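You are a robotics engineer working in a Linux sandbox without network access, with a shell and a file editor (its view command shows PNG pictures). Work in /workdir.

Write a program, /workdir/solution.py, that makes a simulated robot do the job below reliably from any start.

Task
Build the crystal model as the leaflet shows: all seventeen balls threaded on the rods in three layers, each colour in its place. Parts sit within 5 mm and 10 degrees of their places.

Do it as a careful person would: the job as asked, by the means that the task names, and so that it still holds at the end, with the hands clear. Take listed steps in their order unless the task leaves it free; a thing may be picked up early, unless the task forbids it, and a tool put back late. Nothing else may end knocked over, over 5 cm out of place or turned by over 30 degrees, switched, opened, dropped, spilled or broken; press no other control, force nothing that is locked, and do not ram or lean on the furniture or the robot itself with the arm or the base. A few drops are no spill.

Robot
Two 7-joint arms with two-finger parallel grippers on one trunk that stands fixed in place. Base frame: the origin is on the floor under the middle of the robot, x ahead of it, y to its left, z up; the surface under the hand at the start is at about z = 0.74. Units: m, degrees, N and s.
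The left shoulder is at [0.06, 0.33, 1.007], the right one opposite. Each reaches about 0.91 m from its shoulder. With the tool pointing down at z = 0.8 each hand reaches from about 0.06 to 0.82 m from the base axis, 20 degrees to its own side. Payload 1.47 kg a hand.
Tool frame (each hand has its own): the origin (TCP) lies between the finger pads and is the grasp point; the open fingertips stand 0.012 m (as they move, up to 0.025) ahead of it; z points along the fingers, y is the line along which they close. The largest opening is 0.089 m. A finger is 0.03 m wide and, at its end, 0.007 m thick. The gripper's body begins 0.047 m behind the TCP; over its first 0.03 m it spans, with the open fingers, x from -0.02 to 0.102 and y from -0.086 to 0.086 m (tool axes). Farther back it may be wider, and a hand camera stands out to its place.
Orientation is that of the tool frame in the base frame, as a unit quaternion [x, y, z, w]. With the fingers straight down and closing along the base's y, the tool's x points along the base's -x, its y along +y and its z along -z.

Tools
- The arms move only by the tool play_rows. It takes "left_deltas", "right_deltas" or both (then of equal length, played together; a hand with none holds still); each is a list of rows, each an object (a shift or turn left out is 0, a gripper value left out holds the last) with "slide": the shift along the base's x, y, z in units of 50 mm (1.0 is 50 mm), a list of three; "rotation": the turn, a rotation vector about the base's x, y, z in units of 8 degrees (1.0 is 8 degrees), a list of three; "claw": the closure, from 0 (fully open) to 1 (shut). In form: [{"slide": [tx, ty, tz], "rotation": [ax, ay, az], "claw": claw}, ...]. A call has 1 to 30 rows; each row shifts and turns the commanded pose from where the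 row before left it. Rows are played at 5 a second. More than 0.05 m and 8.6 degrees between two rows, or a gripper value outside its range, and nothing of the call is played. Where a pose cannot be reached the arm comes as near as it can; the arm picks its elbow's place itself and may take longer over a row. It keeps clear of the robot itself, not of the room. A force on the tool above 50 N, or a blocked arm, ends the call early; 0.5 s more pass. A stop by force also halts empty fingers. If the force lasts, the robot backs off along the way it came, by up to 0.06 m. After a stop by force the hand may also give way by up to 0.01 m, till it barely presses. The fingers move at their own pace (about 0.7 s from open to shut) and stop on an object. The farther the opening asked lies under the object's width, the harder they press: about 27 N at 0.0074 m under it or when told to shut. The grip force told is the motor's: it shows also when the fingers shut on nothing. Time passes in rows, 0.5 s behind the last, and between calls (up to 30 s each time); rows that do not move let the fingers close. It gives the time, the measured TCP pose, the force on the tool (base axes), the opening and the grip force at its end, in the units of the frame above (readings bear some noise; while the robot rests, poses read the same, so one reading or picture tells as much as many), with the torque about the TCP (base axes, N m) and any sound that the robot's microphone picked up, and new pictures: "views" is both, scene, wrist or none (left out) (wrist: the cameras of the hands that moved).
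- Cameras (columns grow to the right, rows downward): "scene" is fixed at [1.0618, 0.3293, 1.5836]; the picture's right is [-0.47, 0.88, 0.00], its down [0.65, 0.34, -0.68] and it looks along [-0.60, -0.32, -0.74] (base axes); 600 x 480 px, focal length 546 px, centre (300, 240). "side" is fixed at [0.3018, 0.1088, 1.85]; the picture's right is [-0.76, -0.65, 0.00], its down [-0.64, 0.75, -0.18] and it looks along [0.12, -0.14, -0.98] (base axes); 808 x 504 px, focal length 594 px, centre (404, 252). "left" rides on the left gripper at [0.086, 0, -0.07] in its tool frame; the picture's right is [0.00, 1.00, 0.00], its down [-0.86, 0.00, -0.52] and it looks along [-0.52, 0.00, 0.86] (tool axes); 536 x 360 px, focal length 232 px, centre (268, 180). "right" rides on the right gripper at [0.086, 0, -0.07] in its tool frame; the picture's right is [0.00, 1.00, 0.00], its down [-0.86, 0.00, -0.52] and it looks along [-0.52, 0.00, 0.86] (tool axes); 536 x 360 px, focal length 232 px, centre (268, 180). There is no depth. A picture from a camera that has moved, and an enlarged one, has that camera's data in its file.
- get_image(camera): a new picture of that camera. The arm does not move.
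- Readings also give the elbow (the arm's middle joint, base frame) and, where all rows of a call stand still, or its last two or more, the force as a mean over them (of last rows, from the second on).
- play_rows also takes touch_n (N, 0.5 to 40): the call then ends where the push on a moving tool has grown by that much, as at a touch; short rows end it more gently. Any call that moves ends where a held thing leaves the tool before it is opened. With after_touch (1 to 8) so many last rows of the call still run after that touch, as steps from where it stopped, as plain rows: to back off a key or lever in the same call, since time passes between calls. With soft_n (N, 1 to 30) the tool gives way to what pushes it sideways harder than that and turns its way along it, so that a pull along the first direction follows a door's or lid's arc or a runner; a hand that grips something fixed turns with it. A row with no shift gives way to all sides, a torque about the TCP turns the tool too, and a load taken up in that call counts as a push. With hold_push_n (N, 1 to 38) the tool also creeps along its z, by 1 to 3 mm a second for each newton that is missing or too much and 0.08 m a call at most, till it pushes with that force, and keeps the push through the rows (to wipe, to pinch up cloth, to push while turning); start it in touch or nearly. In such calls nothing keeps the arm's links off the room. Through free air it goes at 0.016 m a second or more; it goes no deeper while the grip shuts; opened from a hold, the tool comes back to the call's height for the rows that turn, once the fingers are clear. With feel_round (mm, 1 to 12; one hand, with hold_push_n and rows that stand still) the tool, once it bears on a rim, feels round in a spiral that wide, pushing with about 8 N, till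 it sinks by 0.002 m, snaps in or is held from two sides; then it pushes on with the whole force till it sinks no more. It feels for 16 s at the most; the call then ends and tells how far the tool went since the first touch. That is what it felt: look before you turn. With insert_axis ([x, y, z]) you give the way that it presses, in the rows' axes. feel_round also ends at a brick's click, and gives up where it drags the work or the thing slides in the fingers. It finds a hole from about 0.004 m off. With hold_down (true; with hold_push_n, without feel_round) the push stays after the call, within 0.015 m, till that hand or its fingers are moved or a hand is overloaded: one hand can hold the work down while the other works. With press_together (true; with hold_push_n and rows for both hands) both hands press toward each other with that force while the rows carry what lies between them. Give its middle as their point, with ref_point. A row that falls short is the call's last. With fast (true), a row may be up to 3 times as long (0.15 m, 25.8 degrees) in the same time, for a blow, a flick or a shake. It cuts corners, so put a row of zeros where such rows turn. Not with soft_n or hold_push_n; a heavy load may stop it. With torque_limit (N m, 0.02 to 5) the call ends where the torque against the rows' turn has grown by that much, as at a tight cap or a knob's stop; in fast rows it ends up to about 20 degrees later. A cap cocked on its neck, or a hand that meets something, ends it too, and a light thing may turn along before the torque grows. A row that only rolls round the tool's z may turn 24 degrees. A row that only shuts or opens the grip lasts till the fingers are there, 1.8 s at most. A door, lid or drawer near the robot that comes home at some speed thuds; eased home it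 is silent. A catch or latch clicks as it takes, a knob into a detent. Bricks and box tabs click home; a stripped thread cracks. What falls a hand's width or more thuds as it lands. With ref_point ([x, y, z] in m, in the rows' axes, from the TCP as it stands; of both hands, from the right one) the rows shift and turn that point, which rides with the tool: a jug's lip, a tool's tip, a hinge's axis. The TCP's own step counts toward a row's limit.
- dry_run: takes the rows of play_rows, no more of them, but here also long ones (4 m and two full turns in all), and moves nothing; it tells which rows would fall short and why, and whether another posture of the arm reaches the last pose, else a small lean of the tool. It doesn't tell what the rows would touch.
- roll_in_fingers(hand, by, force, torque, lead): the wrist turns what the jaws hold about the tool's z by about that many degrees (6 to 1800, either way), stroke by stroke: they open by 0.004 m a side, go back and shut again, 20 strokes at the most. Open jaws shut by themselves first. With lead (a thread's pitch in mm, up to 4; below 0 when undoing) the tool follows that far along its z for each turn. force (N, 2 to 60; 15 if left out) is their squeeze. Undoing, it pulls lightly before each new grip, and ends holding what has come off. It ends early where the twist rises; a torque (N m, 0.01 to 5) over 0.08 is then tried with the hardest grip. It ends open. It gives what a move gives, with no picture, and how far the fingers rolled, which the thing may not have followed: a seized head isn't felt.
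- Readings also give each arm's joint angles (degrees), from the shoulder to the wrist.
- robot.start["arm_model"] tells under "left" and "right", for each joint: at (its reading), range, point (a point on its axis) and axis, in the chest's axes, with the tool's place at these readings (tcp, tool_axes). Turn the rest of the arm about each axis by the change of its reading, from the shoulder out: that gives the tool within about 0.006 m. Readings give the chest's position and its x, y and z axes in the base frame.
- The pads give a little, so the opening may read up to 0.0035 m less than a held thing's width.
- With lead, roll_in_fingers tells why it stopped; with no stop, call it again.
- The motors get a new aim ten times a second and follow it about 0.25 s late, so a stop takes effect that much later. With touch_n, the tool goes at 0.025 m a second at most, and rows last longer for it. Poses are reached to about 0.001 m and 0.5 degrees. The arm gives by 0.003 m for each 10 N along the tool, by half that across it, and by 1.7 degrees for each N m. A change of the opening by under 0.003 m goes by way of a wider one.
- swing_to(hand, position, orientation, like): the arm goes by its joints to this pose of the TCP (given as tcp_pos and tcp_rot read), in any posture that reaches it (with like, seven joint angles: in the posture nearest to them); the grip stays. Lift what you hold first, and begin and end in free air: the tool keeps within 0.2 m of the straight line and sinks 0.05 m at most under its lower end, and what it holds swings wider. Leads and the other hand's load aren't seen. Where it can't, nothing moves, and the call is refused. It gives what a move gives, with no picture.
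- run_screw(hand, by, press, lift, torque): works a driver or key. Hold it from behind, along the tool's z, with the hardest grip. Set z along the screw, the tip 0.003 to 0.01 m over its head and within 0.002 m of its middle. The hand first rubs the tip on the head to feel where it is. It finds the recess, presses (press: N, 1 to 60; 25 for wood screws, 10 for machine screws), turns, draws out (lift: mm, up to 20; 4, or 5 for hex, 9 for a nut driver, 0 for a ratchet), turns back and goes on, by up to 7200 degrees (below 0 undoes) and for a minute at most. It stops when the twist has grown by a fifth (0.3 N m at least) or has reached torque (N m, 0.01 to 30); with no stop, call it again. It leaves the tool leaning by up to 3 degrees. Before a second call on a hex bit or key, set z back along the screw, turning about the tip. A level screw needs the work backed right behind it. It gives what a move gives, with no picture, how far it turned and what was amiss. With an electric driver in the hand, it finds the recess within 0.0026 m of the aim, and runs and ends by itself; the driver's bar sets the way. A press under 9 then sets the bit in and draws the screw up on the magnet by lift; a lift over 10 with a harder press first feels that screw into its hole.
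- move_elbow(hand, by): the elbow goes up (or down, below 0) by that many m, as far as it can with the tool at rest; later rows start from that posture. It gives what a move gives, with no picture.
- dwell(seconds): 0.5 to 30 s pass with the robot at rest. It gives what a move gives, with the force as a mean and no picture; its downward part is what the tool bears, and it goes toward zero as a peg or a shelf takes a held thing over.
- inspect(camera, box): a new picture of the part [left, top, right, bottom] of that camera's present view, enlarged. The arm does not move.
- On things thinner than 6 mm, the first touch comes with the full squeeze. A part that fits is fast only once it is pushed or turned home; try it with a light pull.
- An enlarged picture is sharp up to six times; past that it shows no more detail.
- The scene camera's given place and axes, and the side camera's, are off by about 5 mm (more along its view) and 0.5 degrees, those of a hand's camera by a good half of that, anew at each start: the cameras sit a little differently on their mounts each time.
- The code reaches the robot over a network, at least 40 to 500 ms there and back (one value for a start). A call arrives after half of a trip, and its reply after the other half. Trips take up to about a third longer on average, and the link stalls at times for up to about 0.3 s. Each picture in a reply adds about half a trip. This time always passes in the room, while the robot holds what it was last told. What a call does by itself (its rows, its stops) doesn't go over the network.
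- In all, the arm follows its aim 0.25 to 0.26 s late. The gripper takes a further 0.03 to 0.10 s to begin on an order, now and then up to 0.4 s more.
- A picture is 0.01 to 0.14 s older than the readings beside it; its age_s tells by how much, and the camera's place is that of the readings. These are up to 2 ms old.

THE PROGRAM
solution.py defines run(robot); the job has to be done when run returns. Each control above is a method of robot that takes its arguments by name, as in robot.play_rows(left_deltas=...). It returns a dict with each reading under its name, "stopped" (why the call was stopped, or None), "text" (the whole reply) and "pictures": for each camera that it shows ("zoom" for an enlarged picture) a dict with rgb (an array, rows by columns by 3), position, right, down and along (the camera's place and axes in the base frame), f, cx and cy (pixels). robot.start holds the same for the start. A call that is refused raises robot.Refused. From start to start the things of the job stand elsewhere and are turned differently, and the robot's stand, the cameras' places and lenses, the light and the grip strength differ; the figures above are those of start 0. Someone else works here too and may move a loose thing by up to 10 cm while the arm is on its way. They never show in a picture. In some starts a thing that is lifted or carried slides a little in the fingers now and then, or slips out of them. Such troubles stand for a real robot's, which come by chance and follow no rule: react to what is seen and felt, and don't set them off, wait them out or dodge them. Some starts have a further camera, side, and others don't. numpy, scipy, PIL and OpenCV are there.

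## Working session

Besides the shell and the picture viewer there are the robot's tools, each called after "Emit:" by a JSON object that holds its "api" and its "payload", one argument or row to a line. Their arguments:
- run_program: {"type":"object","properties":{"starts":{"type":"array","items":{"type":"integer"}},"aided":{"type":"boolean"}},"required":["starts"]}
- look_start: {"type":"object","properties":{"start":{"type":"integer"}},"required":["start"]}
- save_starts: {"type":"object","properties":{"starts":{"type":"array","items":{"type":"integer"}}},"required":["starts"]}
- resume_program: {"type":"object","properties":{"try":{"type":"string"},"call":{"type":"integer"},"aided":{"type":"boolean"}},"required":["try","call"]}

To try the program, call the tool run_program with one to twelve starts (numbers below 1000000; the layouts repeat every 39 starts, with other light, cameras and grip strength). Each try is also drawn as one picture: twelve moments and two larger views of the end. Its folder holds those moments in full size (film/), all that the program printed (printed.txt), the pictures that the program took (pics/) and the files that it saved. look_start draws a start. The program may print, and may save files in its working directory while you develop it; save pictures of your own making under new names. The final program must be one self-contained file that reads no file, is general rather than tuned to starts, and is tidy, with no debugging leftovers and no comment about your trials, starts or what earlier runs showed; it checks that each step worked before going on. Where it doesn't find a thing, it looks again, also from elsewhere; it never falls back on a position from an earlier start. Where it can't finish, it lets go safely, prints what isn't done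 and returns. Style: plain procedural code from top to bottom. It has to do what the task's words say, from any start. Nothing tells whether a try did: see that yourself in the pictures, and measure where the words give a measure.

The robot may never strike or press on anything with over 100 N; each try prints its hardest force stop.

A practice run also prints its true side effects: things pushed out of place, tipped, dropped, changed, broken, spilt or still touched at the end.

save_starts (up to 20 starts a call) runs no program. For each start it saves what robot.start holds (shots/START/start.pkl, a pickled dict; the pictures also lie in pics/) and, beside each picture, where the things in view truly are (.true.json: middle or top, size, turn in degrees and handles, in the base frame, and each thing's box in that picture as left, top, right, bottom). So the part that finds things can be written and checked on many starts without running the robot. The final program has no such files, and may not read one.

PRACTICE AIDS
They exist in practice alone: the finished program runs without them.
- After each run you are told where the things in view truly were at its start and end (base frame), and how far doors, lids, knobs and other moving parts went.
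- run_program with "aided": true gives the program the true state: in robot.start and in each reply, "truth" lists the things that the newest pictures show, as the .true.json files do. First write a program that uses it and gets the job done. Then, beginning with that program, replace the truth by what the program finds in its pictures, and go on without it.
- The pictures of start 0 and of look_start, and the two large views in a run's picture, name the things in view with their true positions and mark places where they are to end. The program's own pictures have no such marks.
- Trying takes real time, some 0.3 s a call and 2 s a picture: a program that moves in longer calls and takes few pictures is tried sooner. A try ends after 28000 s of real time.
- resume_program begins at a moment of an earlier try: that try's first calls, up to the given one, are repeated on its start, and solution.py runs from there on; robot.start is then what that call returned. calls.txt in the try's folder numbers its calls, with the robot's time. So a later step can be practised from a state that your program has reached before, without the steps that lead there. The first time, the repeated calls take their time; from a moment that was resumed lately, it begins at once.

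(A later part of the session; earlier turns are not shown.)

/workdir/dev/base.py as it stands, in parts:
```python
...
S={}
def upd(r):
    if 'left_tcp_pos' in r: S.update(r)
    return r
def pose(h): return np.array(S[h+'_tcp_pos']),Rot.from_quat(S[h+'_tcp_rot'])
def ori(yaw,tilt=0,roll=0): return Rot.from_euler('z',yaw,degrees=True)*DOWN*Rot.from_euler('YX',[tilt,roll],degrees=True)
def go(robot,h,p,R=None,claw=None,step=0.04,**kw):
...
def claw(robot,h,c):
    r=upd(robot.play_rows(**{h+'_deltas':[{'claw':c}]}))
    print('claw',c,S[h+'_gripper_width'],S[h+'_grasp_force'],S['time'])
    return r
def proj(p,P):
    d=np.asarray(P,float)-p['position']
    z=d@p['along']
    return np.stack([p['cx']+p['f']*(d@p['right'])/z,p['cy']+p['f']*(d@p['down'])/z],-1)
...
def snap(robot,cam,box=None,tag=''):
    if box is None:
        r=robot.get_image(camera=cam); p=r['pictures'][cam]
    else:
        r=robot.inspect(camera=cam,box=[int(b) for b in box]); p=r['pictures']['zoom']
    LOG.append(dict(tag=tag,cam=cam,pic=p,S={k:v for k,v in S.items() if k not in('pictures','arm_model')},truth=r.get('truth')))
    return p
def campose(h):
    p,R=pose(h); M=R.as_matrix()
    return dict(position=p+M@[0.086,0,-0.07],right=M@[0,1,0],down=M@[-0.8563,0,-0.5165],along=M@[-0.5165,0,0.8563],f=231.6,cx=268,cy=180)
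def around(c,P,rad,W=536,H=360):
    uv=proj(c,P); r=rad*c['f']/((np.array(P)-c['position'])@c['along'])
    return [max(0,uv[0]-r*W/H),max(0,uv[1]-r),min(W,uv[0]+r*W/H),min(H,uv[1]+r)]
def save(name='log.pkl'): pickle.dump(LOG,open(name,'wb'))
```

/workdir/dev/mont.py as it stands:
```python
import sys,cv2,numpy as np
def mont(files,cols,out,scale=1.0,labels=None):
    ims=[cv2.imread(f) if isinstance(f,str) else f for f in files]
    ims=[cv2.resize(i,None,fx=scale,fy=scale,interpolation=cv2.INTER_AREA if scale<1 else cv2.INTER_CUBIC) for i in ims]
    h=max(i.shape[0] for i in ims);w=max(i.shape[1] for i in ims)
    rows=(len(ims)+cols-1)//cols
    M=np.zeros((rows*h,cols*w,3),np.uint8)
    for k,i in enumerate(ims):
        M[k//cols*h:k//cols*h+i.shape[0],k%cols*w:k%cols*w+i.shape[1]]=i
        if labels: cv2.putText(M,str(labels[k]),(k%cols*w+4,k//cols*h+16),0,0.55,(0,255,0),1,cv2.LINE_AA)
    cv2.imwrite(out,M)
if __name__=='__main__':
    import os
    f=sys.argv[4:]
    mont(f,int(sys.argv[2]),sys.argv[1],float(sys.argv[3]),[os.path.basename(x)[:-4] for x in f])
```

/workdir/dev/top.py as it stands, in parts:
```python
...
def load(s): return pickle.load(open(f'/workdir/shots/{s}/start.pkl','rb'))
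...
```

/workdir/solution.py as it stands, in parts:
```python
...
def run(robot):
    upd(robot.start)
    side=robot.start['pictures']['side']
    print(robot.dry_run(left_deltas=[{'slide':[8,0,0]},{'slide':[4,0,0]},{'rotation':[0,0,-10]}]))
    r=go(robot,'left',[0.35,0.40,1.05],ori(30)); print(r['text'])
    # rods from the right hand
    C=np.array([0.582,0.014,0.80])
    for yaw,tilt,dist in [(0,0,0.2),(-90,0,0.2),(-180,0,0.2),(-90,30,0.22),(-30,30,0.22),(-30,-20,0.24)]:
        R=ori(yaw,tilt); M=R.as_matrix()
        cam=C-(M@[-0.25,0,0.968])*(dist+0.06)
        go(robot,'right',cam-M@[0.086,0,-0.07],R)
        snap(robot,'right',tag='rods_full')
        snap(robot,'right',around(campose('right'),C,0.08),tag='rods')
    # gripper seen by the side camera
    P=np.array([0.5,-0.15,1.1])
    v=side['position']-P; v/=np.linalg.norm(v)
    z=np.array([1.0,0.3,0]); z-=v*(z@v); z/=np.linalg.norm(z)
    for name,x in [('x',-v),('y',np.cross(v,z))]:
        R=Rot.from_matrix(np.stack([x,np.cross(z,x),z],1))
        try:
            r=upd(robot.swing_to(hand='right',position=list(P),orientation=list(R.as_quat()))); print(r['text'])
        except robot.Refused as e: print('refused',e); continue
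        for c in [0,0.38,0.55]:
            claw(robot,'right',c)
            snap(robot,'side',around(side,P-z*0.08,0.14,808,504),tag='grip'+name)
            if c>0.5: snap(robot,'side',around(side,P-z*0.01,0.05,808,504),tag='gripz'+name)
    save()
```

View /workdir/tmp/a.png

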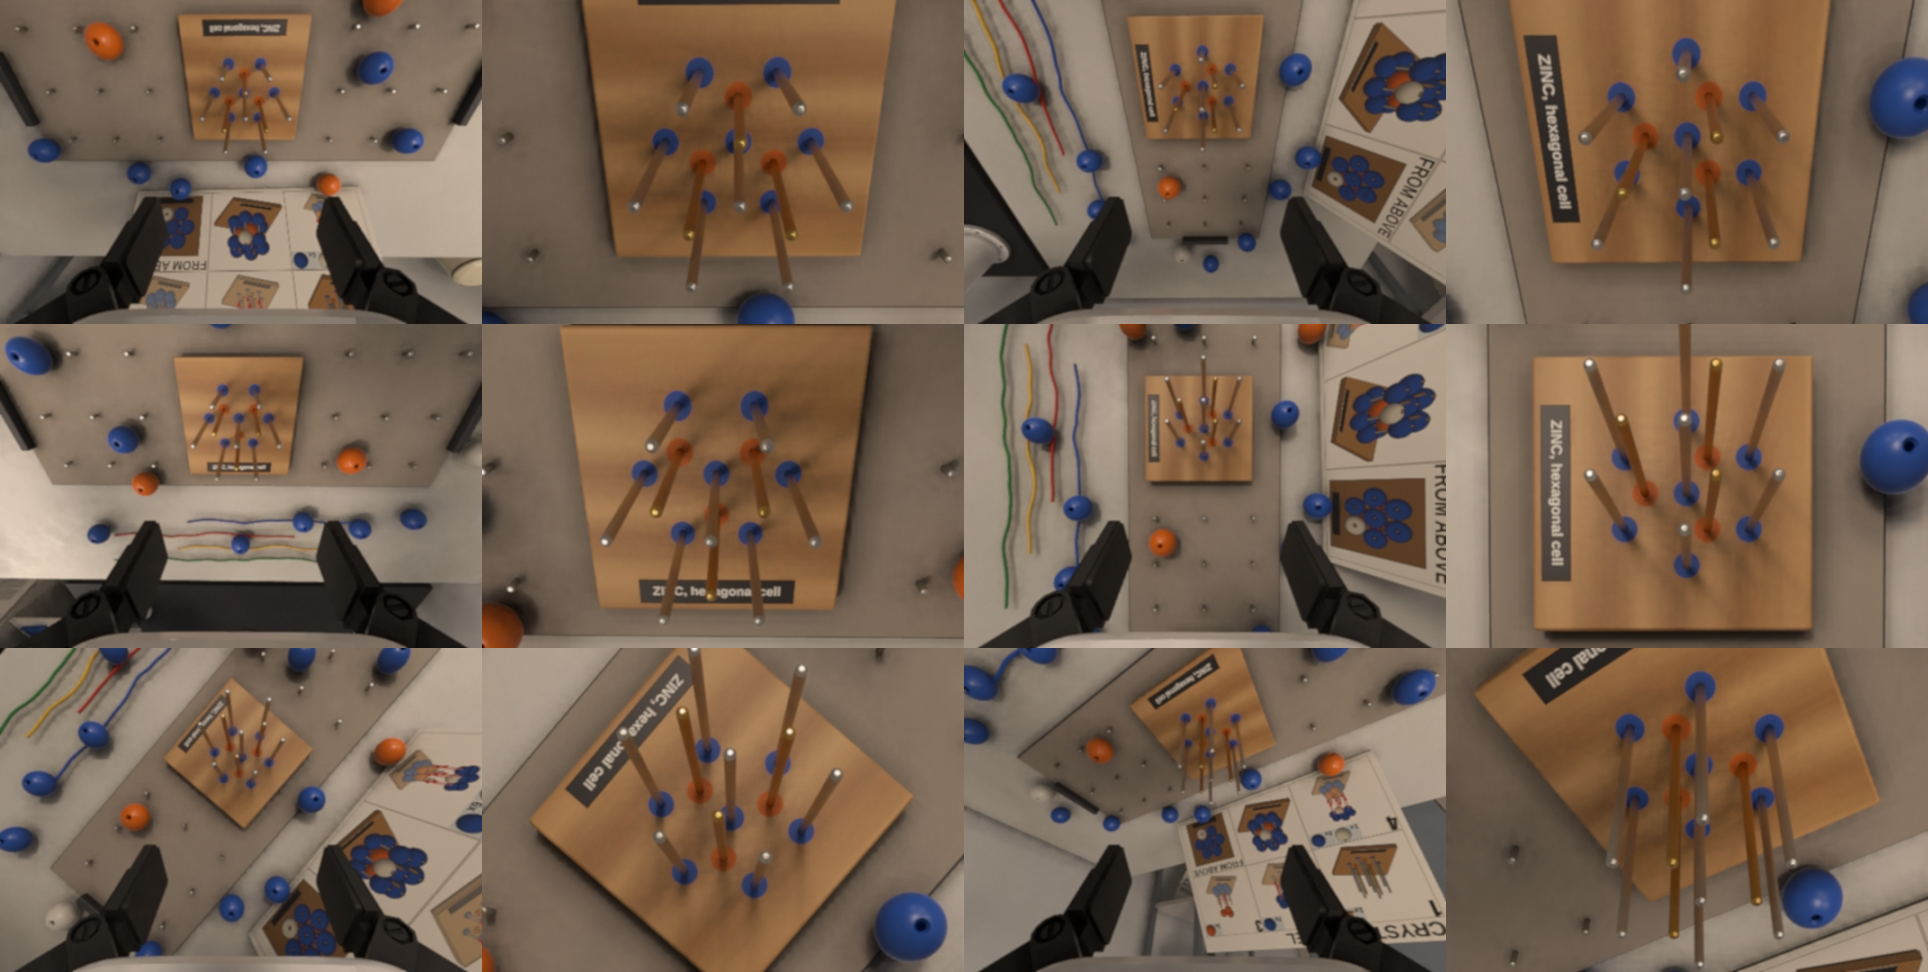

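View /workdir/tmp/b.png

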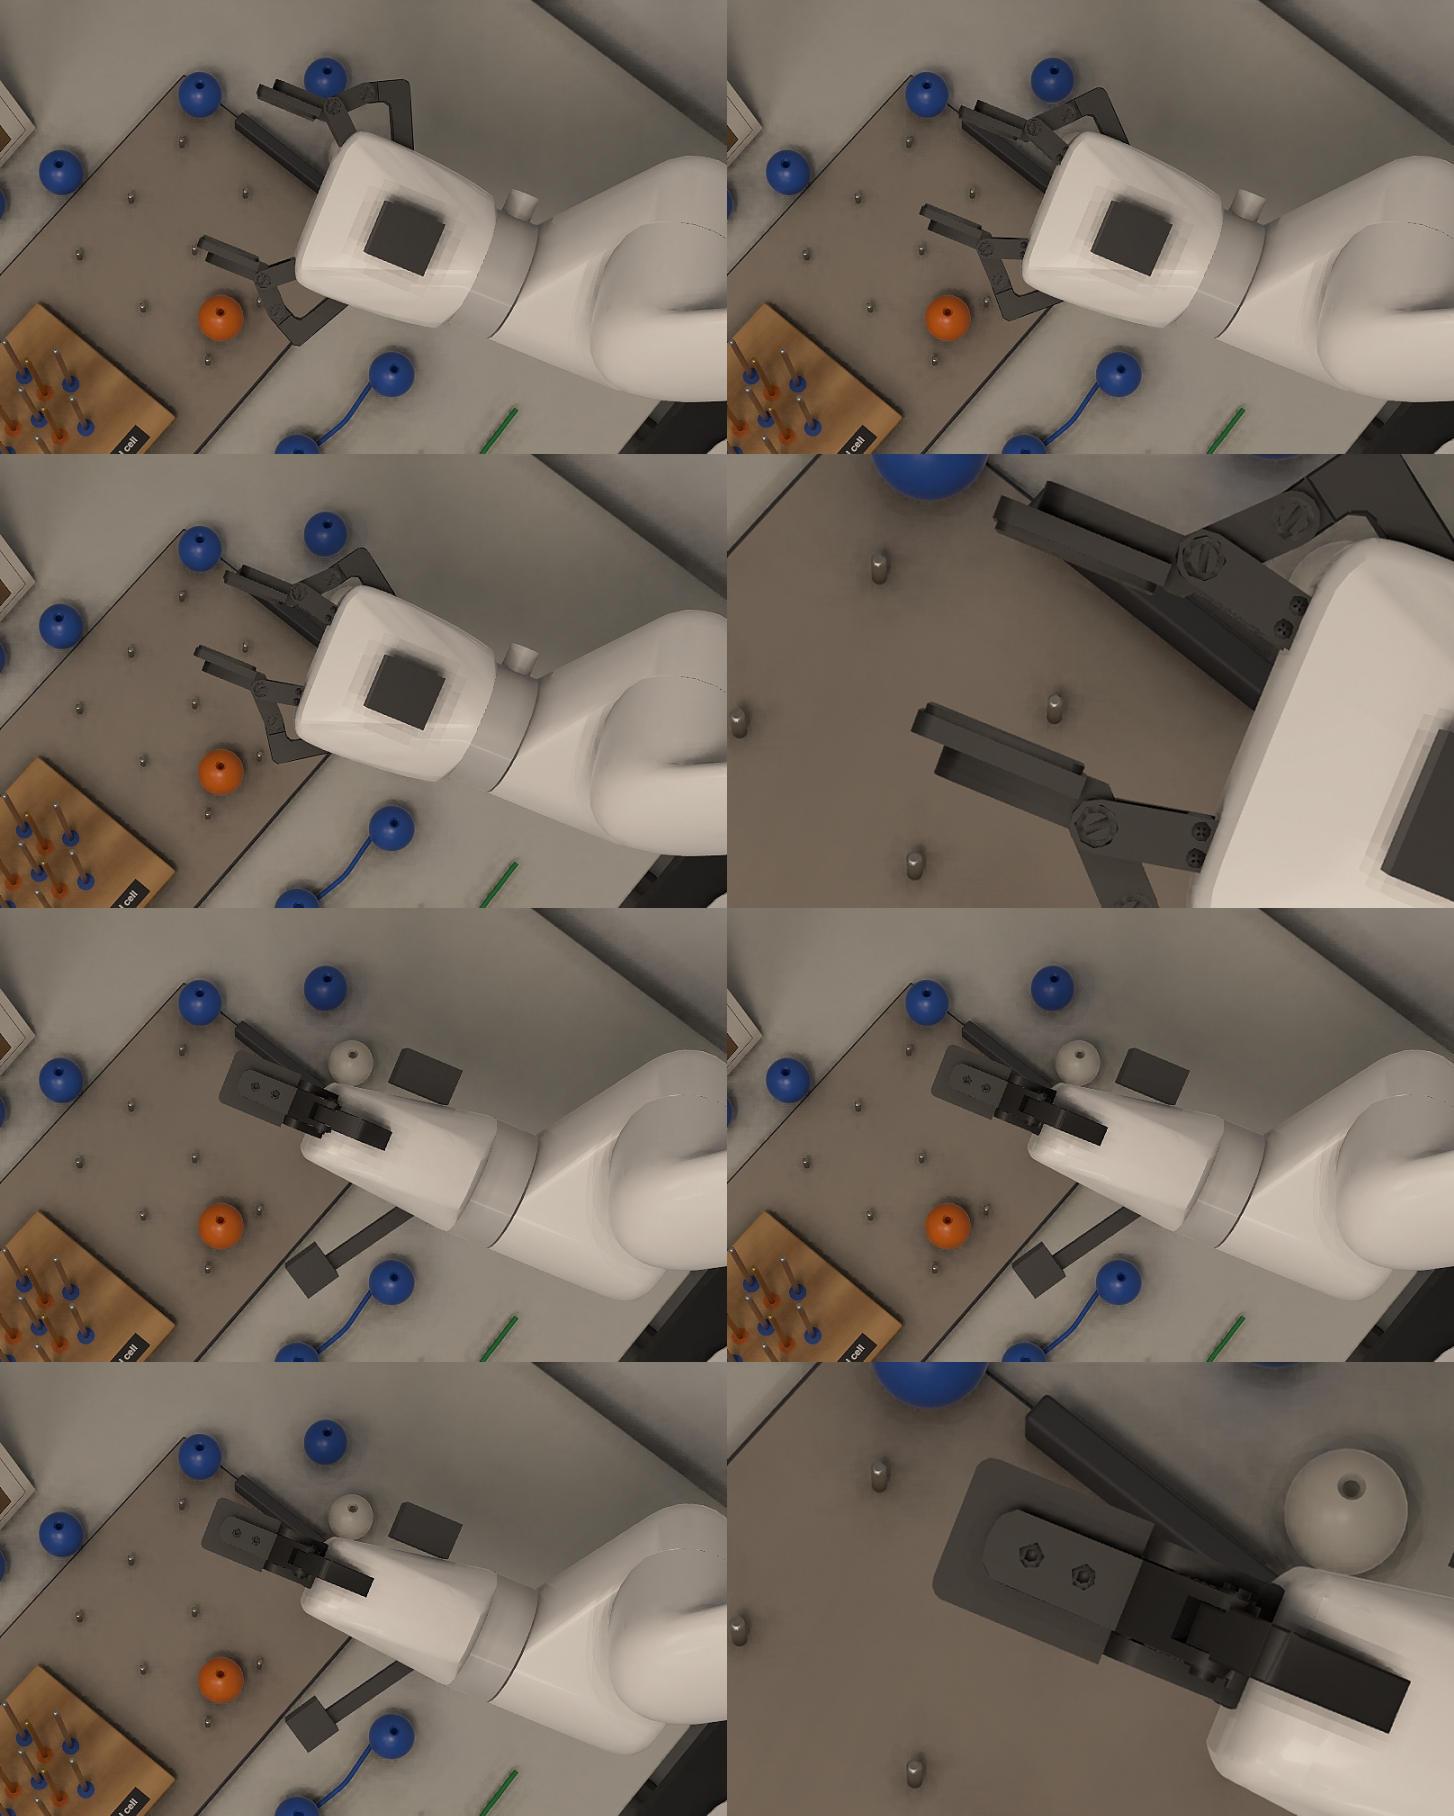

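```bash
cd /workdir; cat > tmp/g.py <<'E'
import pickle,sys,glob,cv2,numpy as np
sys.path.insert(0,'dev')
from mont import mont
from base import *
L=pickle.load(open('runs/005_start0/log.pkl','rb'))
out=[]
for l in L:
    if l['tag'] in('gripx','gripy') and abs(l['S']['right_gripper_width']-0.055)>0.002:
        p=np.array(l['S']['right_tcp_pos']);M=Rot.from_quat(l['S']['right_tcp_rot']).as_matrix()
        res=0.0004
        A,Z=np.meshgrid(np.arange(-0.12,0.12,res),np.arange(-0.22,0.04,res))
        ax=M[:,1] if l['tag']=='gripx' else M[:,0]
        uv=proj(l['pic'],p+A[...,None]*ax+Z[...,None]*M[:,2]).astype(np.float32)
        im=cv2.remap(l['pic']['rgb'][...,::-1].copy(),uv[...,0]-.5,uv[...,1]-.5,cv2.INTER_CUBIC)
        im=(255*(im/255.)**0.6).astype(np.uint8)
        for a in np.arange(-0.12,0.121,0.02):
            x=int(round((a+0.12)/res)); cv2.line(im,(x,0),(x,999),(0,200,0),1); cv2.putText(im,'%d'%round(a*1000),(x+2,12),0,0.4,(0,0,255))
        for a in np.arange(-0.22,0.041,0.02):
            x=int(round((a+0.22)/res)); cv2.line(im,(0,x),(999,x),(0,200,0),1); cv2.putText(im,'%d'%round(a*1000),(2,x-2),0,0.4,(0,0,255))
        out.append(im)
mont(out,2,'tmp/b.png')
# rods
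from scipy.optimize import least_squares
V=[l for l in L if l['tag']=='rods']
# hand-picked in the 0.9 montage
def px(k,pts):
    ox=[482,1446][k%2];oy=324*(k//2)
    return [None if q is None else ((q[0]-ox+.5)/0.9,(q[1]-oy+.5)/0.9) for q in pts]
# order: centre, L(+y), FL(+x+y), FR, R, NR, NL ; orange near, farL, farR
dots={0:[(738,141),(811,141),None,None,(665,141),(699,72),(777,72),(738,95),(773,161),(702,161)],
 1:[(1687,135),(1686,53),(1753,96),(1749,173),(1688,207),None,(1621,96),(1645,135),(1709,96),(1708,173)],
 2:[(716,473),(644,473),(677,405),(754,405),(789,474),(750,532),(683,532),None,(679,450),(753,450)],
 3:[(1686,492),(1686,420),(1749,456),(1749,529),(1686,565),(1624,529),None,(1645,492),(1707,456),(1707,529)],
 5:[None,(1769,727),(1762,797),None,(1635,798),(1630,727),(1700,686),(1676,728),(1742,766),None]}
tips={0:[(740,206),(847,206),(788,287),(693,287),(636,206),(684,110),(799,110),(742,144),(791,235),(690,234)],
 1:[(1685,192),(1684,74),(1783,135),(1774,242),(1686,288),(1598,243),(1586,137),(1621,192),(1717,136),(1715,242)],
 2:[(710,542),(606,541),(650,446),(767,446),(814,542),(756,621),(663,621),(711,597),(654,512),(763,512)],
 3:[(1684,419),None,(1779,364),(1779,474),(1684,528),(1590,474),(1590,364),(1621,419),(1716,364),(1716,474)],
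 5:[(1701,900),(1793,862),(1778,934),(1700,964),(1623,934),(1613,862),(1704,818),(1674,862),(1756,900),(1675,934)]}
ang=np.radians([90,30,-30,-90,-150,150]);U=np.vstack([[0,0],np.c_[np.cos(ang),np.sin(ang)]])
ang=np.radians([180,60,-60]);U=np.vstack([U,np.c_[np.cos(ang),np.sin(ang)]/3**.5])
def fix(p,c):
    M=np.stack([p['right'],p['down'],p['along']],1);q=dict(p);q['position']=p['position']+M@c[:3]
    M=M@Rot.from_rotvec(c[3:]).as_matrix();q['right'],q['down'],q['along']=M.T;return q
def res(x):
    cx,cy,yaw,a,z0,zb,zo=x[:7];c,s=np.cos(yaw),np.sin(yaw)
    XY=a*U@np.array([[c,s],[-s,c]])+[cx,cy];r=[]
    for k in dots:
        q=fix(V[k]['pic'],x[7:])
        for i,d in enumerate(px(k,dots[k])):
            if d: r+=list(proj(q,[*XY[i],z0])-d)
        for i,d in enumerate(px(k,tips[k])):
            if d: r+=list(proj(q,[*XY[i],zb if i<7 else zo])-d)
    return np.array(r)
s=least_squares(res,[0.58,0.014,0,0.041,0.764,0.87,0.86,0,0,0,0,0,0],x_scale=0.001)
print(s.x.round(5),np.degrees(s.x[-3:]),s.fun.std(),abs(s.fun).max())
print(np.sqrt(np.diag(np.linalg.inv(s.jac.T@s.jac)))*s.fun.std()*1000)
np.save('tmp/cal0.npy',s.x)
print([ (v['pic']['f'],v['pic']['cx'],v['pic']['cy']) for v in V])
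for l in L:
    if l['tag']=='rods_full':
        p=np.array(l['S']['right_tcp_pos']);M=Rot.from_quat(l['S']['right_tcp_rot']).as_matrix()
        print(M.T@(l['pic']['position']-p),M.T@l['pic']['along'],l['pic']['age_s'])
E
python3 tmp/g.py
```

```text
[ 5.7927e-01  2.0070e-02 -3.0100e-03  4.0880e-02  7.6339e-01  8.6959e-01
  8.6962e-01  4.4000e-04  3.8000e-04 -6.2400e-03 -4.2100e-03 -8.1500e-03
  2.9500e-03] [-0.2410622  -0.46721316  0.16923367] 0.8508313899606713 3.0100336620625967
[0.04997953 0.08123513 2.45212879 0.43778994 0.45953532 0.70052597
 0.70720336 0.2158195  0.81805321 2.7727466  0.78829625 1.21087229
 1.98324693]
[(563.3, 275.3, 345.4), (556.6, 274.0, 354.3), (559.5, 266.8, 347.9), (602.6, 270.6, 354.3), (596.8, 275.7, 338.5), (646.5, 265.2, 372.6)]
[ 0.0867      0.0002602  -0.06990066] [-5.17400000e-01  4.11400889e-04  8.55700889e-01] 0.044
[ 0.08579403 -0.00049175 -0.0693601 ] [-5.17613004e-01  6.77127504e-04  8.55548432e-01] 0.048
[ 0.08582476 -0.0004419  -0.06914192] [-0.51838554  0.00308464  0.85517412] 0.035
[ 0.08503394 -0.00016831 -0.06976174] [-5.16766775e-01 -4.27114263e-04  8.56159032e-01] 0.026
[ 0.08589641 -0.000677   -0.06937895] [-5.15395737e-01  7.13353471e-04  8.56929703e-01] 0.051
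[ 0.08688741 -0.00054401 -0.06908214] [-5.16460204e-01  8.04464345e-05  8.56298984e-01] 0.028
```

View /workdir/tmp/b.png

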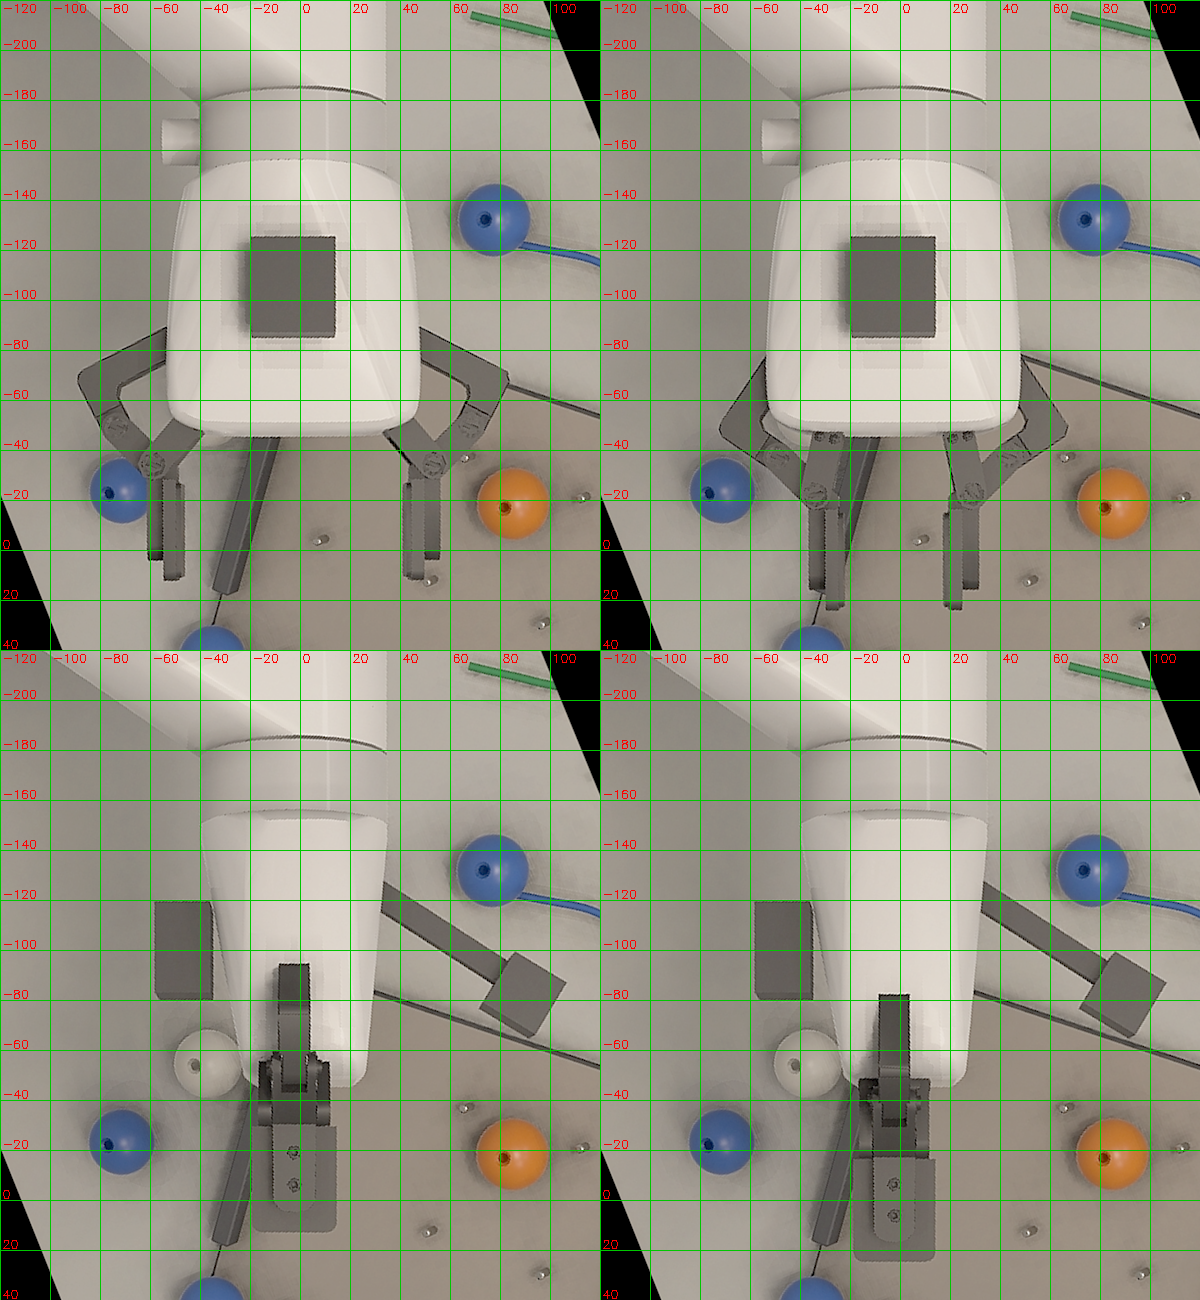

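```bash
cd /workdir; cat dev/base.py > solution.py; cat >> solution.py <<'E'
def hold(robot,h,n=2):
    return upd(robot.play_rows(**{h+'_deltas':[{}]*n}))
def fine(robot,h,p,R):
    go(robot,h,p,R)
    for i in range(2):
        hold(robot,h,1); p1,R1=pose(h); print('   settled',np.round((p1-p)*1000,2),np.round((R1*R.inv()).as_rotvec(degrees=True),2))
        go(robot,h,p,R)
def run(robot):
    upd(robot.start); h='right'
    ang=np.radians([90,30,-30,-90,-150,150]);U=np.vstack([[0,0],np.c_[np.cos(ang),np.sin(ang)]])
    ang=np.radians([180,60,-60]);U=np.vstack([U,np.c_[np.cos(ang),np.sin(ang)]/3**.5])
    XY=U*0.041+[0.5793,0.0201]
    go(robot,'left',[0.35,0.40,1.05],ori(30))
    R=ori(-90)
    go(robot,h,[0.4,-0.22,1.0],R)
    for i in range(3):
        r=upd(robot.dwell(seconds=0.5)); print(S['right_tcp_pos'],S['right_tcp_rot'])
    for i in range(3):
        hold(robot,h); print(S['right_tcp_pos'],S['right_tcp_rot'])
    tests=[([0.399,-0.298,0.7595],0,[0,0]),([0.375,-0.208,0.7595],4,[0.002,0]),([0.39,-0.099,0.7595],5,[0,0.002]),([0.331,0.018,0.7595],3,[0.0035,0]),([0.668,-0.296,0.7675],2,[0,0.0035]),([0.519,-0.149,0.7675],7,[0,0])]
    for B,rod,off in tests:
        B=np.array(B); print('=====',B,rod,off)
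        go(robot,h,B+[0,0,0.09],R,claw=0.3); hold(robot,h)
        snap(robot,h,around(campose(h),B,0.035),tag='hover')
        fine(robot,h,B+[0,0,0.016],R)
        r=claw(robot,h,1); 
        snap(robot,h,around(campose(h),B,0.032),tag='grip')
        go(robot,h,[B[0],B[1],0.915],R)
        T=np.array([*(XY[rod]+off),0.915])
        fine(robot,h,T,R)
        snap(robot,h,around(campose(h),T-[0,0,0.02],0.036),tag='above')
        print('force',S[h+'_ft_force'])
        r=go(robot,h,T-[0,0,0.02],R,step=0.004,touch_n=5); print(S[h+'_ft_force'],S[h+'_moment'],S[h+'_gripper_width'])
        hold(robot,h,3); print(S[h+'_ft_force'],S[h+'_moment'],S[h+'_tcp_pos'])
        snap(robot,h,around(campose(h),T-[0,0,0.04],0.036),tag='in')
        r=claw(robot,h,0.42); print([l for l in r['text'].split('\n') if not l.startswith(('left','right','chest'))])
        go(robot,h,T+[0,0,0.04],R)
        snap(robot,h,around(campose(h),[0.58,0.02,0.8],0.07),tag='after')
    save()
E
```

```text
(no output)
```

Emit:
{"api": "run_program", "payload": {
  "starts": [0]
}}

```text
start 0: the program ran to its end; ended at 159 s after 146 calls; force stops 0; side effects: cm ball16 is still touched; picture: runs/006_start0/film.png
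truly, at the start (base frame, m): blue ball middle [0.331, 0.018, 0.759], turned 98.0 degrees; blue ball middle [0.652, 0.268, 0.767], turned -55.0 degrees; blue ball middle [0.717, -0.162, 0.759], turned -174.0 degrees; blue ball middle [0.698, 0.039, 0.767], turned 119.0 degrees; blue ball middle [0.356, 0.296, 0.759], turned 49.0 degrees; blue ball middle [0.668, -0.296, 0.767], turned 17.0 degrees; blue ball middle [0.75, -0.095, 0.76], turned 165.0 degrees; orange ball middle [0.519, -0.149, 0.767], turned 69.0 degrees; orange ball middle [0.74, 0.17, 0.76], turned -159.0 degrees; orange ball middle [0.476, 0.172, 0.767], turned -126.0 degrees; blue ball middle [0.593, -0.383, 0.759], turned 43.0 degrees; blue ball middle [0.375, -0.208, 0.759], turned -119.0 degrees; blue ball middle [0.399, -0.298, 0.759], turned -72.0 degrees; blue ball middle [0.564, 0.429, 0.759], turned 52.0 degrees; blue ball middle [0.55, 0.186, 0.767], turned -64.0 degrees; blue ball middle [0.39, -0.099, 0.759], turned -128.0 degrees
truly, at the end (base frame, m): blue ball middle [0.745, 0.115, 0.759], turned 136.0 degrees; blue ball middle [0.659, 0.275, 0.768], turned -54.0 degrees; blue ball middle [0.717, -0.162, 0.759], turned -174.0 degrees; blue ball middle [0.748, 0.041, 0.76], turned 65.0 degrees; blue ball middle [0.356, 0.296, 0.759], turned 49.0 degrees; blue ball middle [0.613, 0.257, 0.768], turned -145.0 degrees; blue ball middle [0.75, -0.095, 0.76], turned 165.0 degrees; orange ball middle [0.556, 0.02, 0.814], turned 144.0 degrees; orange ball middle [0.74, 0.17, 0.76], turned -159.0 degrees; orange ball middle [0.476, 0.172, 0.767], turned -126.0 degrees; blue ball middle [0.593, -0.383, 0.759], turned 43.0 degrees; blue ball middle [0.58, -0.021, 0.783], turned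 -128.0 degrees; blue ball middle [0.58, 0.02, 0.783], turned -88.0 degrees; blue ball middle [0.564, 0.429, 0.759], turned 52.0 degrees; blue ball middle [0.55, 0.186, 0.767], turned -64.0 degrees; blue ball middle [0.17, -0.06, 0.757], turned -51.0 degrees
t go [0.6148 0.0441 0.895 ] err mm [-2.2  0.1 11.1] deg [-0.08  0.24  0.16] stopped in row 6 (right hand): the force on the tool changed by as much as was asked; the commanded pose now lies on the row's line, as far along as the tool got [54.5, 49.6, -37.2, 61.7, 28.2, 77.1, -68.8] t 131.1 w 0.039
[0.7, 0.3, -0.5] [-0.03, 0.01, -0.02] 0.039
[-0.2, 0.3, -0.3] [-0.02, -0.02, 0.0] [0.6127, 0.0443, 0.9065]
claw 0.42 0.0518 0.1 134.2
['time: 134.2']
right go [0.6148 0.0441 0.955 ] err mm [ 1.7 -0.2 -1.2] deg [ 0.   -0.16  0.16] None [51.6, 49.3, -36.4, 53.4, 26.9, 84.1, -67.1] t 135.3 w 0.0518
===== [ 0.519  -0.149   0.7675] 7 [0, 0]
right go [ 0.519  -0.149   0.8575] err mm [-6.6 -1.1 -0.7] deg [ 0.24 -0.08 -0.16] None [68.6, 17.0, -49.1, 121.9, 17.6, 47.9, -80.9] t 137.8 w 0.0623
right go [ 0.519  -0.149   0.7835] err mm [ 3.3 -1.4  0.6] deg [-0.    0.16 -0.32] None [60.4, 27.8, -40.2, 121.1, 27.8, 40.6, -88.0] t 140.2 w 0.0623
   settled [ 2.7 -1.4  0.1] [-0.    0.16 -0.16]
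right go [ 0.519  -0.149   0.7835] err mm [ 0.4  1.1 -1. ] deg [-0.    0.16  0.32] None [60.7, 27.6, -40.0, 121.7, 27.7, 40.1, -88.2] t 142.0 w 0.0623
   settled [ 0.6  1.  -0.8] [-0.    0.16  0.32]
right go [ 0.519  -0.149   0.7835] err mm [0.4 0.9 0.3] deg [-0.41 -0.08 -0.32] None [62.3, 27.9, -41.6, 121.7, 28.1, 40.3, -87.7] t 143.8 w 0.0623
claw 1 0.0396 26.7 145.7
right go [ 0.519 -0.149  0.915] err mm [-0.9 -1.   1.7] deg [0.08 0.08 0.32] None [71.0, 11.6, -52.2, 116.5, 11.1, 56.9, -77.0] t 147.7 w 0.0396
right go [0.5556 0.0201 0.915 ] err mm [ 2.1  0.3 -2.3] deg [0.16 0.16 0.16] None [64.8, 35.6, -40.0, 85.1, 24.1, 68.0, -69.1] t 149.4 w 0.0396
   settled [ 1.17  0.5  -2.4 ] [0.24 0.08 0.16]
right go [0.5556 0.0201 0.915 ] err mm [ 0.3 -0.4  1. ] deg [-0.24 -0.24 -0.4 ] None [65.4, 35.2, -40.4, 85.3, 23.4, 68.2, -68.3] t 151.2 w 0.0396
   settled [ 0.27 -0.2   0.7 ] [-0.16 -0.16 -0.4 ]
right go [0.5556 0.0201 0.915 ] err mm [-0.1  0.8  0.5] deg [0.24 0.08 0.16] None [65.1, 35.1, -40.1, 85.4, 23.8, 68.1, -69.0] t 153.0 w 0.0396
force [0.6, 0.5, 0.1]
right go [0.5556 0.0201 0.895 ] err mm [0.9 0.6 0.9] deg [-0.08 -0.08  0.16] None [66.0, 36.8, -41.1, 86.7, 25.4, 66.0, -69.9] t 155.2 w 0.0396
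[-0.6, 0.1, 0.8] [-0.02, -0.01, -0.01] 0.0396
[-0.4, 0.9, 0.5] [0.05, 0.0, 0.02] [0.5565, 0.0206, 0.8959]
claw 0.42 0.0519 0.1 157.9
['time: 157.9']
right go [0.5556 0.0201 0.955 ] err mm [-2.5  2.9  0.6] deg [-0.08 -0.08  0.32] None [65.5, 33.5, -41.3, 81.1, 22.2, 73.8, -67.6] t 159.0 w 0.0519
```

```bash
cd /workdir; d=$(ls -d runs/* | tail -1); cut -c1-170 $d/printed.txt | sed 's/\[[-0-9., ]*\] t / t /' | head -120; python3 - $d <<'E'
import pickle,sys,glob
sys.path.insert(0,'dev')
from mont import mont
L=pickle.load(open(sys.argv[1]+'/log.pkl','rb'))
mont([l['pic']['rgb'][...,::-1].copy() for l in L],5,'tmp/a.png',0.72)
E
```

```text
left go [0.35 0.4  1.05] err mm [ 2.2 -1.5 -2.4] deg [-0.25  0.05  0.16] None  t 2.1 w 0.0887
right go [ 0.4  -0.22  1.  ] err mm [ 0.5 -1.   0.1] deg [-0.24  0.24 -0.16] None  t 5.2 w 0.0887
[0.4004, -0.2211, 1.0004] [0.708, 0.706, -0.003, 0.0]
[0.4005, -0.2211, 1.0004] [0.708, 0.706, -0.003, 0.0]
[0.4005, -0.2211, 1.0004] [0.708, 0.706, -0.003, 0.0]
[0.4005, -0.2211, 1.0004] [0.708, 0.706, -0.003, 0.0]
[0.4005, -0.2211, 1.0004] [0.708, 0.706, -0.003, 0.0]
[0.4005, -0.2211, 1.0004] [0.708, 0.706, -0.003, 0.0]
===== [ 0.399  -0.298   0.7595] 0 [0, 0]
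right go [ 0.399  -0.298   0.8495] err mm [ 1.6  0.3 -2.1] deg [ 0.08 -0.08 -0.08] None  t 13.8 w 0.062
right go [ 0.399  -0.298   0.7755] err mm [ 0.1 -1.9  0.3] deg [0.4  0.24 0.4 ] None  t 16.2 w 0.062
   settled [ 0.1 -1.9  0.2] [0.4  0.08 0.4 ]
right go [ 0.399  -0.298   0.7755] err mm [0.  0.5 0.2] deg [-0.08 -0.24 -0.16] None  t 18.0 w 0.062
   settled [0.  0.5 0.2] [ 0.   -0.16 -0.16]
right go [ 0.399  -0.298   0.7755] err mm [-1.2  0.  -0.1] deg [ 0.   -0.16 -0.16] None  t 19.8 w 0.062
claw 1 0.0397 27.0 21.6
right go [ 0.399 -0.298  0.915] err mm [-0.8 -0.4 -0.9] deg [ 0.16 -0.16  0.16] None  t 23.9 w 0.0397
right go [0.5793 0.0201 0.915 ] err mm [ 1.7  2.2 -0.1] deg [-0.24  0.08  0.16] None  t 26.8 w 0.0397
   settled [ 1.7  2.2 -0.2] [-0.24  0.08  0.16]
right go [0.5793 0.0201 0.915 ] err mm [-0.6  0.   0.6] deg [-0.24  0.08  0.16] None  t 28.7 w 0.0397
   settled [-0.5  0.1  0.6] [-0.24  0.08  0.16]
right go [0.5793 0.0201 0.915 ] err mm [-0.4  0.5  0.3] deg [ 0.24 -0.08 -0.32] None  t 30.5 w 0.0397
force [-1.2, 0.2, -0.3]
right go [0.5793 0.0201 0.895 ] err mm [ 0.1 -0.8 10.9] deg [ 0.32 -0.32 -0.32] stopped in row 6 (right hand): the force on the tool changed by as much as was asked; the 
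[1.3, 0.2, 0.9] [0.04, -0.04, -0.03] 0.0397
[2.9, 0.7, 1.5] [0.02, -0.09, 0.03] [0.5792, 0.0194, 0.9059]
claw 0.42 0.052 0.0 35.4
['time: 35.4']
right go [0.5793 0.0201 0.955 ] err mm [ 0.   1.  -0.5] deg [-0.08  0.08  0.16] None  t 36.4 w 0.052
===== [ 0.375  -0.208   0.7595] 4 [0.002, 0]
right go [ 0.375  -0.208   0.8495] err mm [-2.9 -0.1  2.9] deg [ 0.16 -0.16  0.08] None  t 39.4 w 0.062
right go [ 0.375  -0.208   0.7755] err mm [ 2.1 -1.6 -2. ] deg [-0.    0.16  0.08] None  t 41.8 w 0.062
   settled [ 1.4 -1.1 -2.2] [0.16 0.   0.16]
right go [ 0.375  -0.208   0.7755] err mm [ 0.9  0.  -0.4] deg [ 0.08 -0.08 -0.32] None  t 43.6 w 0.062
   settled [ 0.9 -0.1 -0.5] [ 0.08 -0.08 -0.32]
right go [ 0.375  -0.208   0.7755] err mm [ 0.2 -0.5  0.6] deg [0.16 0.   0.16] None  t 45.5 w 0.062
claw 1 0.0396 26.9 47.3
right go [ 0.375 -0.208  0.915] err mm [ 0.5  1.4 -2.2] deg [-0.16 -0.16  0.08] None  t 49.1 w 0.0396
right go [ 0.5813 -0.0209  0.915 ] err mm [-1.3 -2.4 -0.1] deg [0.08 0.24 0.16] None  t 51.2 w 0.0396
   settled [-2.2 -2.3 -0.3] [0.08 0.24 0.16]
right go [ 0.5813 -0.0209  0.915 ] err mm [0.4 0.3 1.2] deg [ 0.16  0.   -0.32] None  t 53.0 w 0.0396
   settled [0.4 0.6 1. ] [ 0.16  0.16 -0.32]
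right go [ 0.5813 -0.0209  0.915 ] err mm [ 0.6  0.  -0.6] deg [-0.08 -0.08  0.16] None  t 54.8 w 0.0396
force [-0.3, 0.0, -0.4]
right go [ 0.5813 -0.0209  0.895 ] err mm [ 0.2  0.4 11.6] deg [ 0.   -0.16  0.16] stopped in row 4 (right hand): the force on the tool changed by as much as was asked; t
[-0.6, 0.1, 0.2] [0.01, 0.03, -0.02] 0.0396
[-0.9, 0.2, 0.0] [0.01, 0.06, 0.0] [0.5819, -0.0214, 0.907]
claw 0.42 0.0517 0.0 59.4
['time: 59.4']
right go [ 0.5813 -0.0209  0.955 ] err mm [ 0.3 -0.9 -0.8] deg [ 0.   -0.16 -0.  ] None  t 60.5 w 0.0517
===== [ 0.39   -0.099   0.7595] 5 [0, 0.002]
right go [ 0.39   -0.099   0.8495] err mm [ 1.9  2.  -2.2] deg [-0.08  0.24 -0.  ] None  t 62.8 w 0.0616
right go [ 0.39   -0.099   0.7755] err mm [0.1 1.8 2.4] deg [-0.    0.16 -0.  ] None  t 65.4 w 0.0616
   settled [0.2 2.1 2.6] [ 0.16  0.   -0.  ]
right go [ 0.39   -0.099   0.7755] err mm [-0.2 -1.8  0.5] deg [ 0.08  0.08 -0.  ] None  t 67.2 w 0.0616
   settled [-0.1 -1.6  0.6] [ 0.16  0.   -0.  ]
right go [ 0.39   -0.099   0.7755] err mm [ 0.2  0.  -0.2] deg [ 0.16  0.   -0.  ] None  t 69.0 w 0.0616
claw 1 0.0391 26.6 70.8
right go [ 0.39  -0.099  0.915] err mm [-1.6 -0.6  0.6] deg [-0.08 -0.08 -0.  ] None  t 72.5 w 0.0391
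right go [0.5438 0.0016 0.915 ] err mm [ 2.8  0.1 -2.1] deg [ 0.08  0.4  -0.4 ] stopped in row 5 (right hand): the held thing left the tool; the commanded pose is now the
   settled [ 3.01  0.1  -1.7 ] [ 0.08  0.4  -0.4 ]
right go [0.5438 0.0016 0.915 ] err mm [-0.2 -0.3 -0.5] deg [-0.24  0.08  0.16] None  t 76.6 w 0.0
   settled [ 0.01 -0.3  -0.5 ] [-0.24  0.08 -0.  ]
right go [0.5438 0.0016 0.915 ] err mm [ 0.  -0.2  0.8] deg [-0.24  0.08 -0.  ] None  t 78.4 w 0.0
force [0.2, 0.2, -0.3]
right go [0.5438 0.0016 0.895 ] err mm [0.1 0.6 1.2] deg [ 0.57 -0.08  0.08] None  t 80.6 w 0.0
[0.4, -0.2, 2.7] [0.0, 0.02, -0.02] 0.0
[-0.4, 0.7, 2.6] [0.01, 0.02, 0.01] [0.5439, 0.0022, 0.8962]
claw 0.42 0.0514 0.0 83.5
['time: 83.5']
right go [0.5438 0.0016 0.955 ] err mm [0.1 1.5 1.1] deg [-0.    0.16 -0.  ] None  t 84.6 w 0.0514
===== [0.331  0.018  0.7595] 3 [0.0035, 0]
right go [0.331  0.018  0.8495] err mm [-1.5  1.8 -1.1] deg [ 0.  0. -0.] None  t 86.8 w 0.062
right go [0.331  0.018  0.7755] err mm [-1.7 -3.9 -3.4] deg [ 0.   -0.16  0.16] None  t 89.4 w 0.062
   settled [-1.8 -4.1 -3.3] [ 0.   -0.16  0.16]
right go [0.331  0.018  0.7755] err mm [0.4 0.4 2.2] deg [ 0.   -0.16  0.16] None  t 91.2 w 0.062
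   settled [0.6 0.5 2.2] [ 0.   -0.16  0.16]
right go [0.331  0.018  0.7755] err mm [ 1.1 -0.2  0.9] deg [ 0.   -0.16 -0.32] None  t 93.1 w 0.062
claw 1 0.0394 27.1 94.9
right go [0.331 0.018 0.915] err mm [0.4 0.  3.1] deg [ 0.16 -0.16 -0.  ] None  t 97.0 w 0.0394
right go [ 6.183e-01 -4.000e-04  9.150e-01] err mm [ 0.7 -4.  -2.8] deg [-0.08  0.24  0.16] None  t 99.3 w 0.0394
   settled [ 0.89 -4.8  -3.1 ] [-0.24  0.08  0.16]
right go [ 6.183e-01 -4.000e-04  9.150e-01] err mm [-0.3  0.7 -0.9] deg [-0.24  0.08  0.16] None  t 101.1 w 0.0394
   settled [-0.31  0.7  -0.8 ] [-0.24  0.08  0.16]
right go [ 6.183e-01 -4.000e-04  9.150e-01] err mm [0.3 0.9 0.3] deg [ 0.49  0.   -0.4 ] None  t 102.9 w 0.0394
force [-0.1, 0.8, -0.7]
right go [ 6.183e-01 -4.000e-04  8.950e-01] err mm [ 1.1  3.4 12.6] deg [ 0.   -0.16  0.16] stopped in row 5 (right hand): the force on the tool changed by as much as was
[0.9, 0.1, -0.6] [0.0, -0.01, -0.01] 0.0394
[-0.1, -1.0, 0.4] [-0.06, 0.01, 0.03] [0.6183, 0.0024, 0.9077]
claw 0.42 0.0521 0.1 107.7
['time: 107.7']
right go [ 6.183e-01 -4.000e-04  9.550e-01] err mm [0.9 0.3 0.3] deg [-0.32  0.32  0.08] None  t 108.8 w 0.0521
===== [ 0.668  -0.296   0.7675] 2 [0, 0.0035]
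right go [ 0.668  -0.296   0.8575] err mm [-0.2 -0.4  1.2] deg [ 0.08  0.08 -0.32] None  t 111.6 w 0.062
right go [ 0.668  -0.296   0.7835] err mm [1.8 0.9 1.4] deg [ 0.16  0.   -0.32] None  t 114.8 w 0.062
   settled [0.7 0.6 0. ] [ 0.24  0.08 -0.16]
right go [ 0.668  -0.296   0.7835] err mm [ 0.3  0.4 -0.4] deg [-0.32 -0.16  0.32] None  t 117.3 w 0.062
   settled [ 0.3  0.8 -0.4] [-0.32 -0.16  0.32]
right go [ 0.668  -0.296   0.7835] err mm [-0.6  0.1  0.4] deg [ 0.16  0.   -0.16] None  t 119.1 w 0.0616
claw 1 0.0396 26.7 120.8
right go [ 0.668 -0.296  0.915] err mm [-0.5 -1.9 -0.7] deg [0.   0.   0.08] None  t 122.7 w 0.0396
right go [0.6148 0.0441 0.915 ] err mm [ 4.1  0.8 -2.5] deg [ 0.   -0.16 -0.  ] None  t 125.2 w 0.039
   settled [ 3.69  0.8  -2.6 ] [ 0.   -0.16  0.08]
right go [0.6148 0.0441 0.915 ] err mm [-0.9  0.4 -0.4] deg [0.   0.   0.08] None  t 127.1 w 0.039
   settled [-1.01  1.1   0.3 ] [ 0.   -0.16  0.08]
right go [0.6148 0.0441 0.915 ] err mm [-1.6  0.5  1.6] deg [-0.16  0.16 -0.4 ] None  t 128.9 w 0.039
force [0.0, 0.4, 0.1]
right go [0.6148 0.0441 0.895 ] err mm [-2.2  0.1 11.1] deg [-0.08  0.24  0.16] stopped in row 6 (right hand): the force on the tool changed by as much as was asked; the 
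[0.7, 0.3, -0.5] [-0.03, 0.01, -0.02] 0.039
[-0.2, 0.3, -0.3] [-0.02, -0.02, 0.0] [0.6127, 0.0443, 0.9065]
claw 0.42 0.0518 0.1 134.2
['time: 134.2']
right go [0.6148 0.0441 0.955 ] err mm [ 1.7 -0.2 -1.2] deg [ 0.   -0.16  0.16] None  t 135.3 w 0.0518
===== [ 0.519  -0.149   0.7675] 7 [0, 0]
right go [ 0.519  -0.149   0.8575] err mm [-6.6 -1.1 -0.7] deg [ 0.24 -0.08 -0.16] None  t 137.8 w 0.0623
right go [ 0.519  -0.149   0.7835] err mm [ 3.3 -1.4  0.6] deg [-0.    0.16 -0.32] None  t 140.2 w 0.0623
   settled [ 2.7 -1.4  0.1] [-0.    0.16 -0.16]
right go [ 0.519  -0.149   0.7835] err mm [ 0.4  1.1 -1. ] deg [-0.    0.16  0.32] None  t 142.0 w 0.0623
   settled [ 0.6  1.  -0.8] [-0.    0.16  0.32]
right go [ 0.519  -0.149   0.7835] err mm [0.4 0.9 0.3] deg [-0.41 -0.08 -0.32] None  t 143.8 w 0.0623
```

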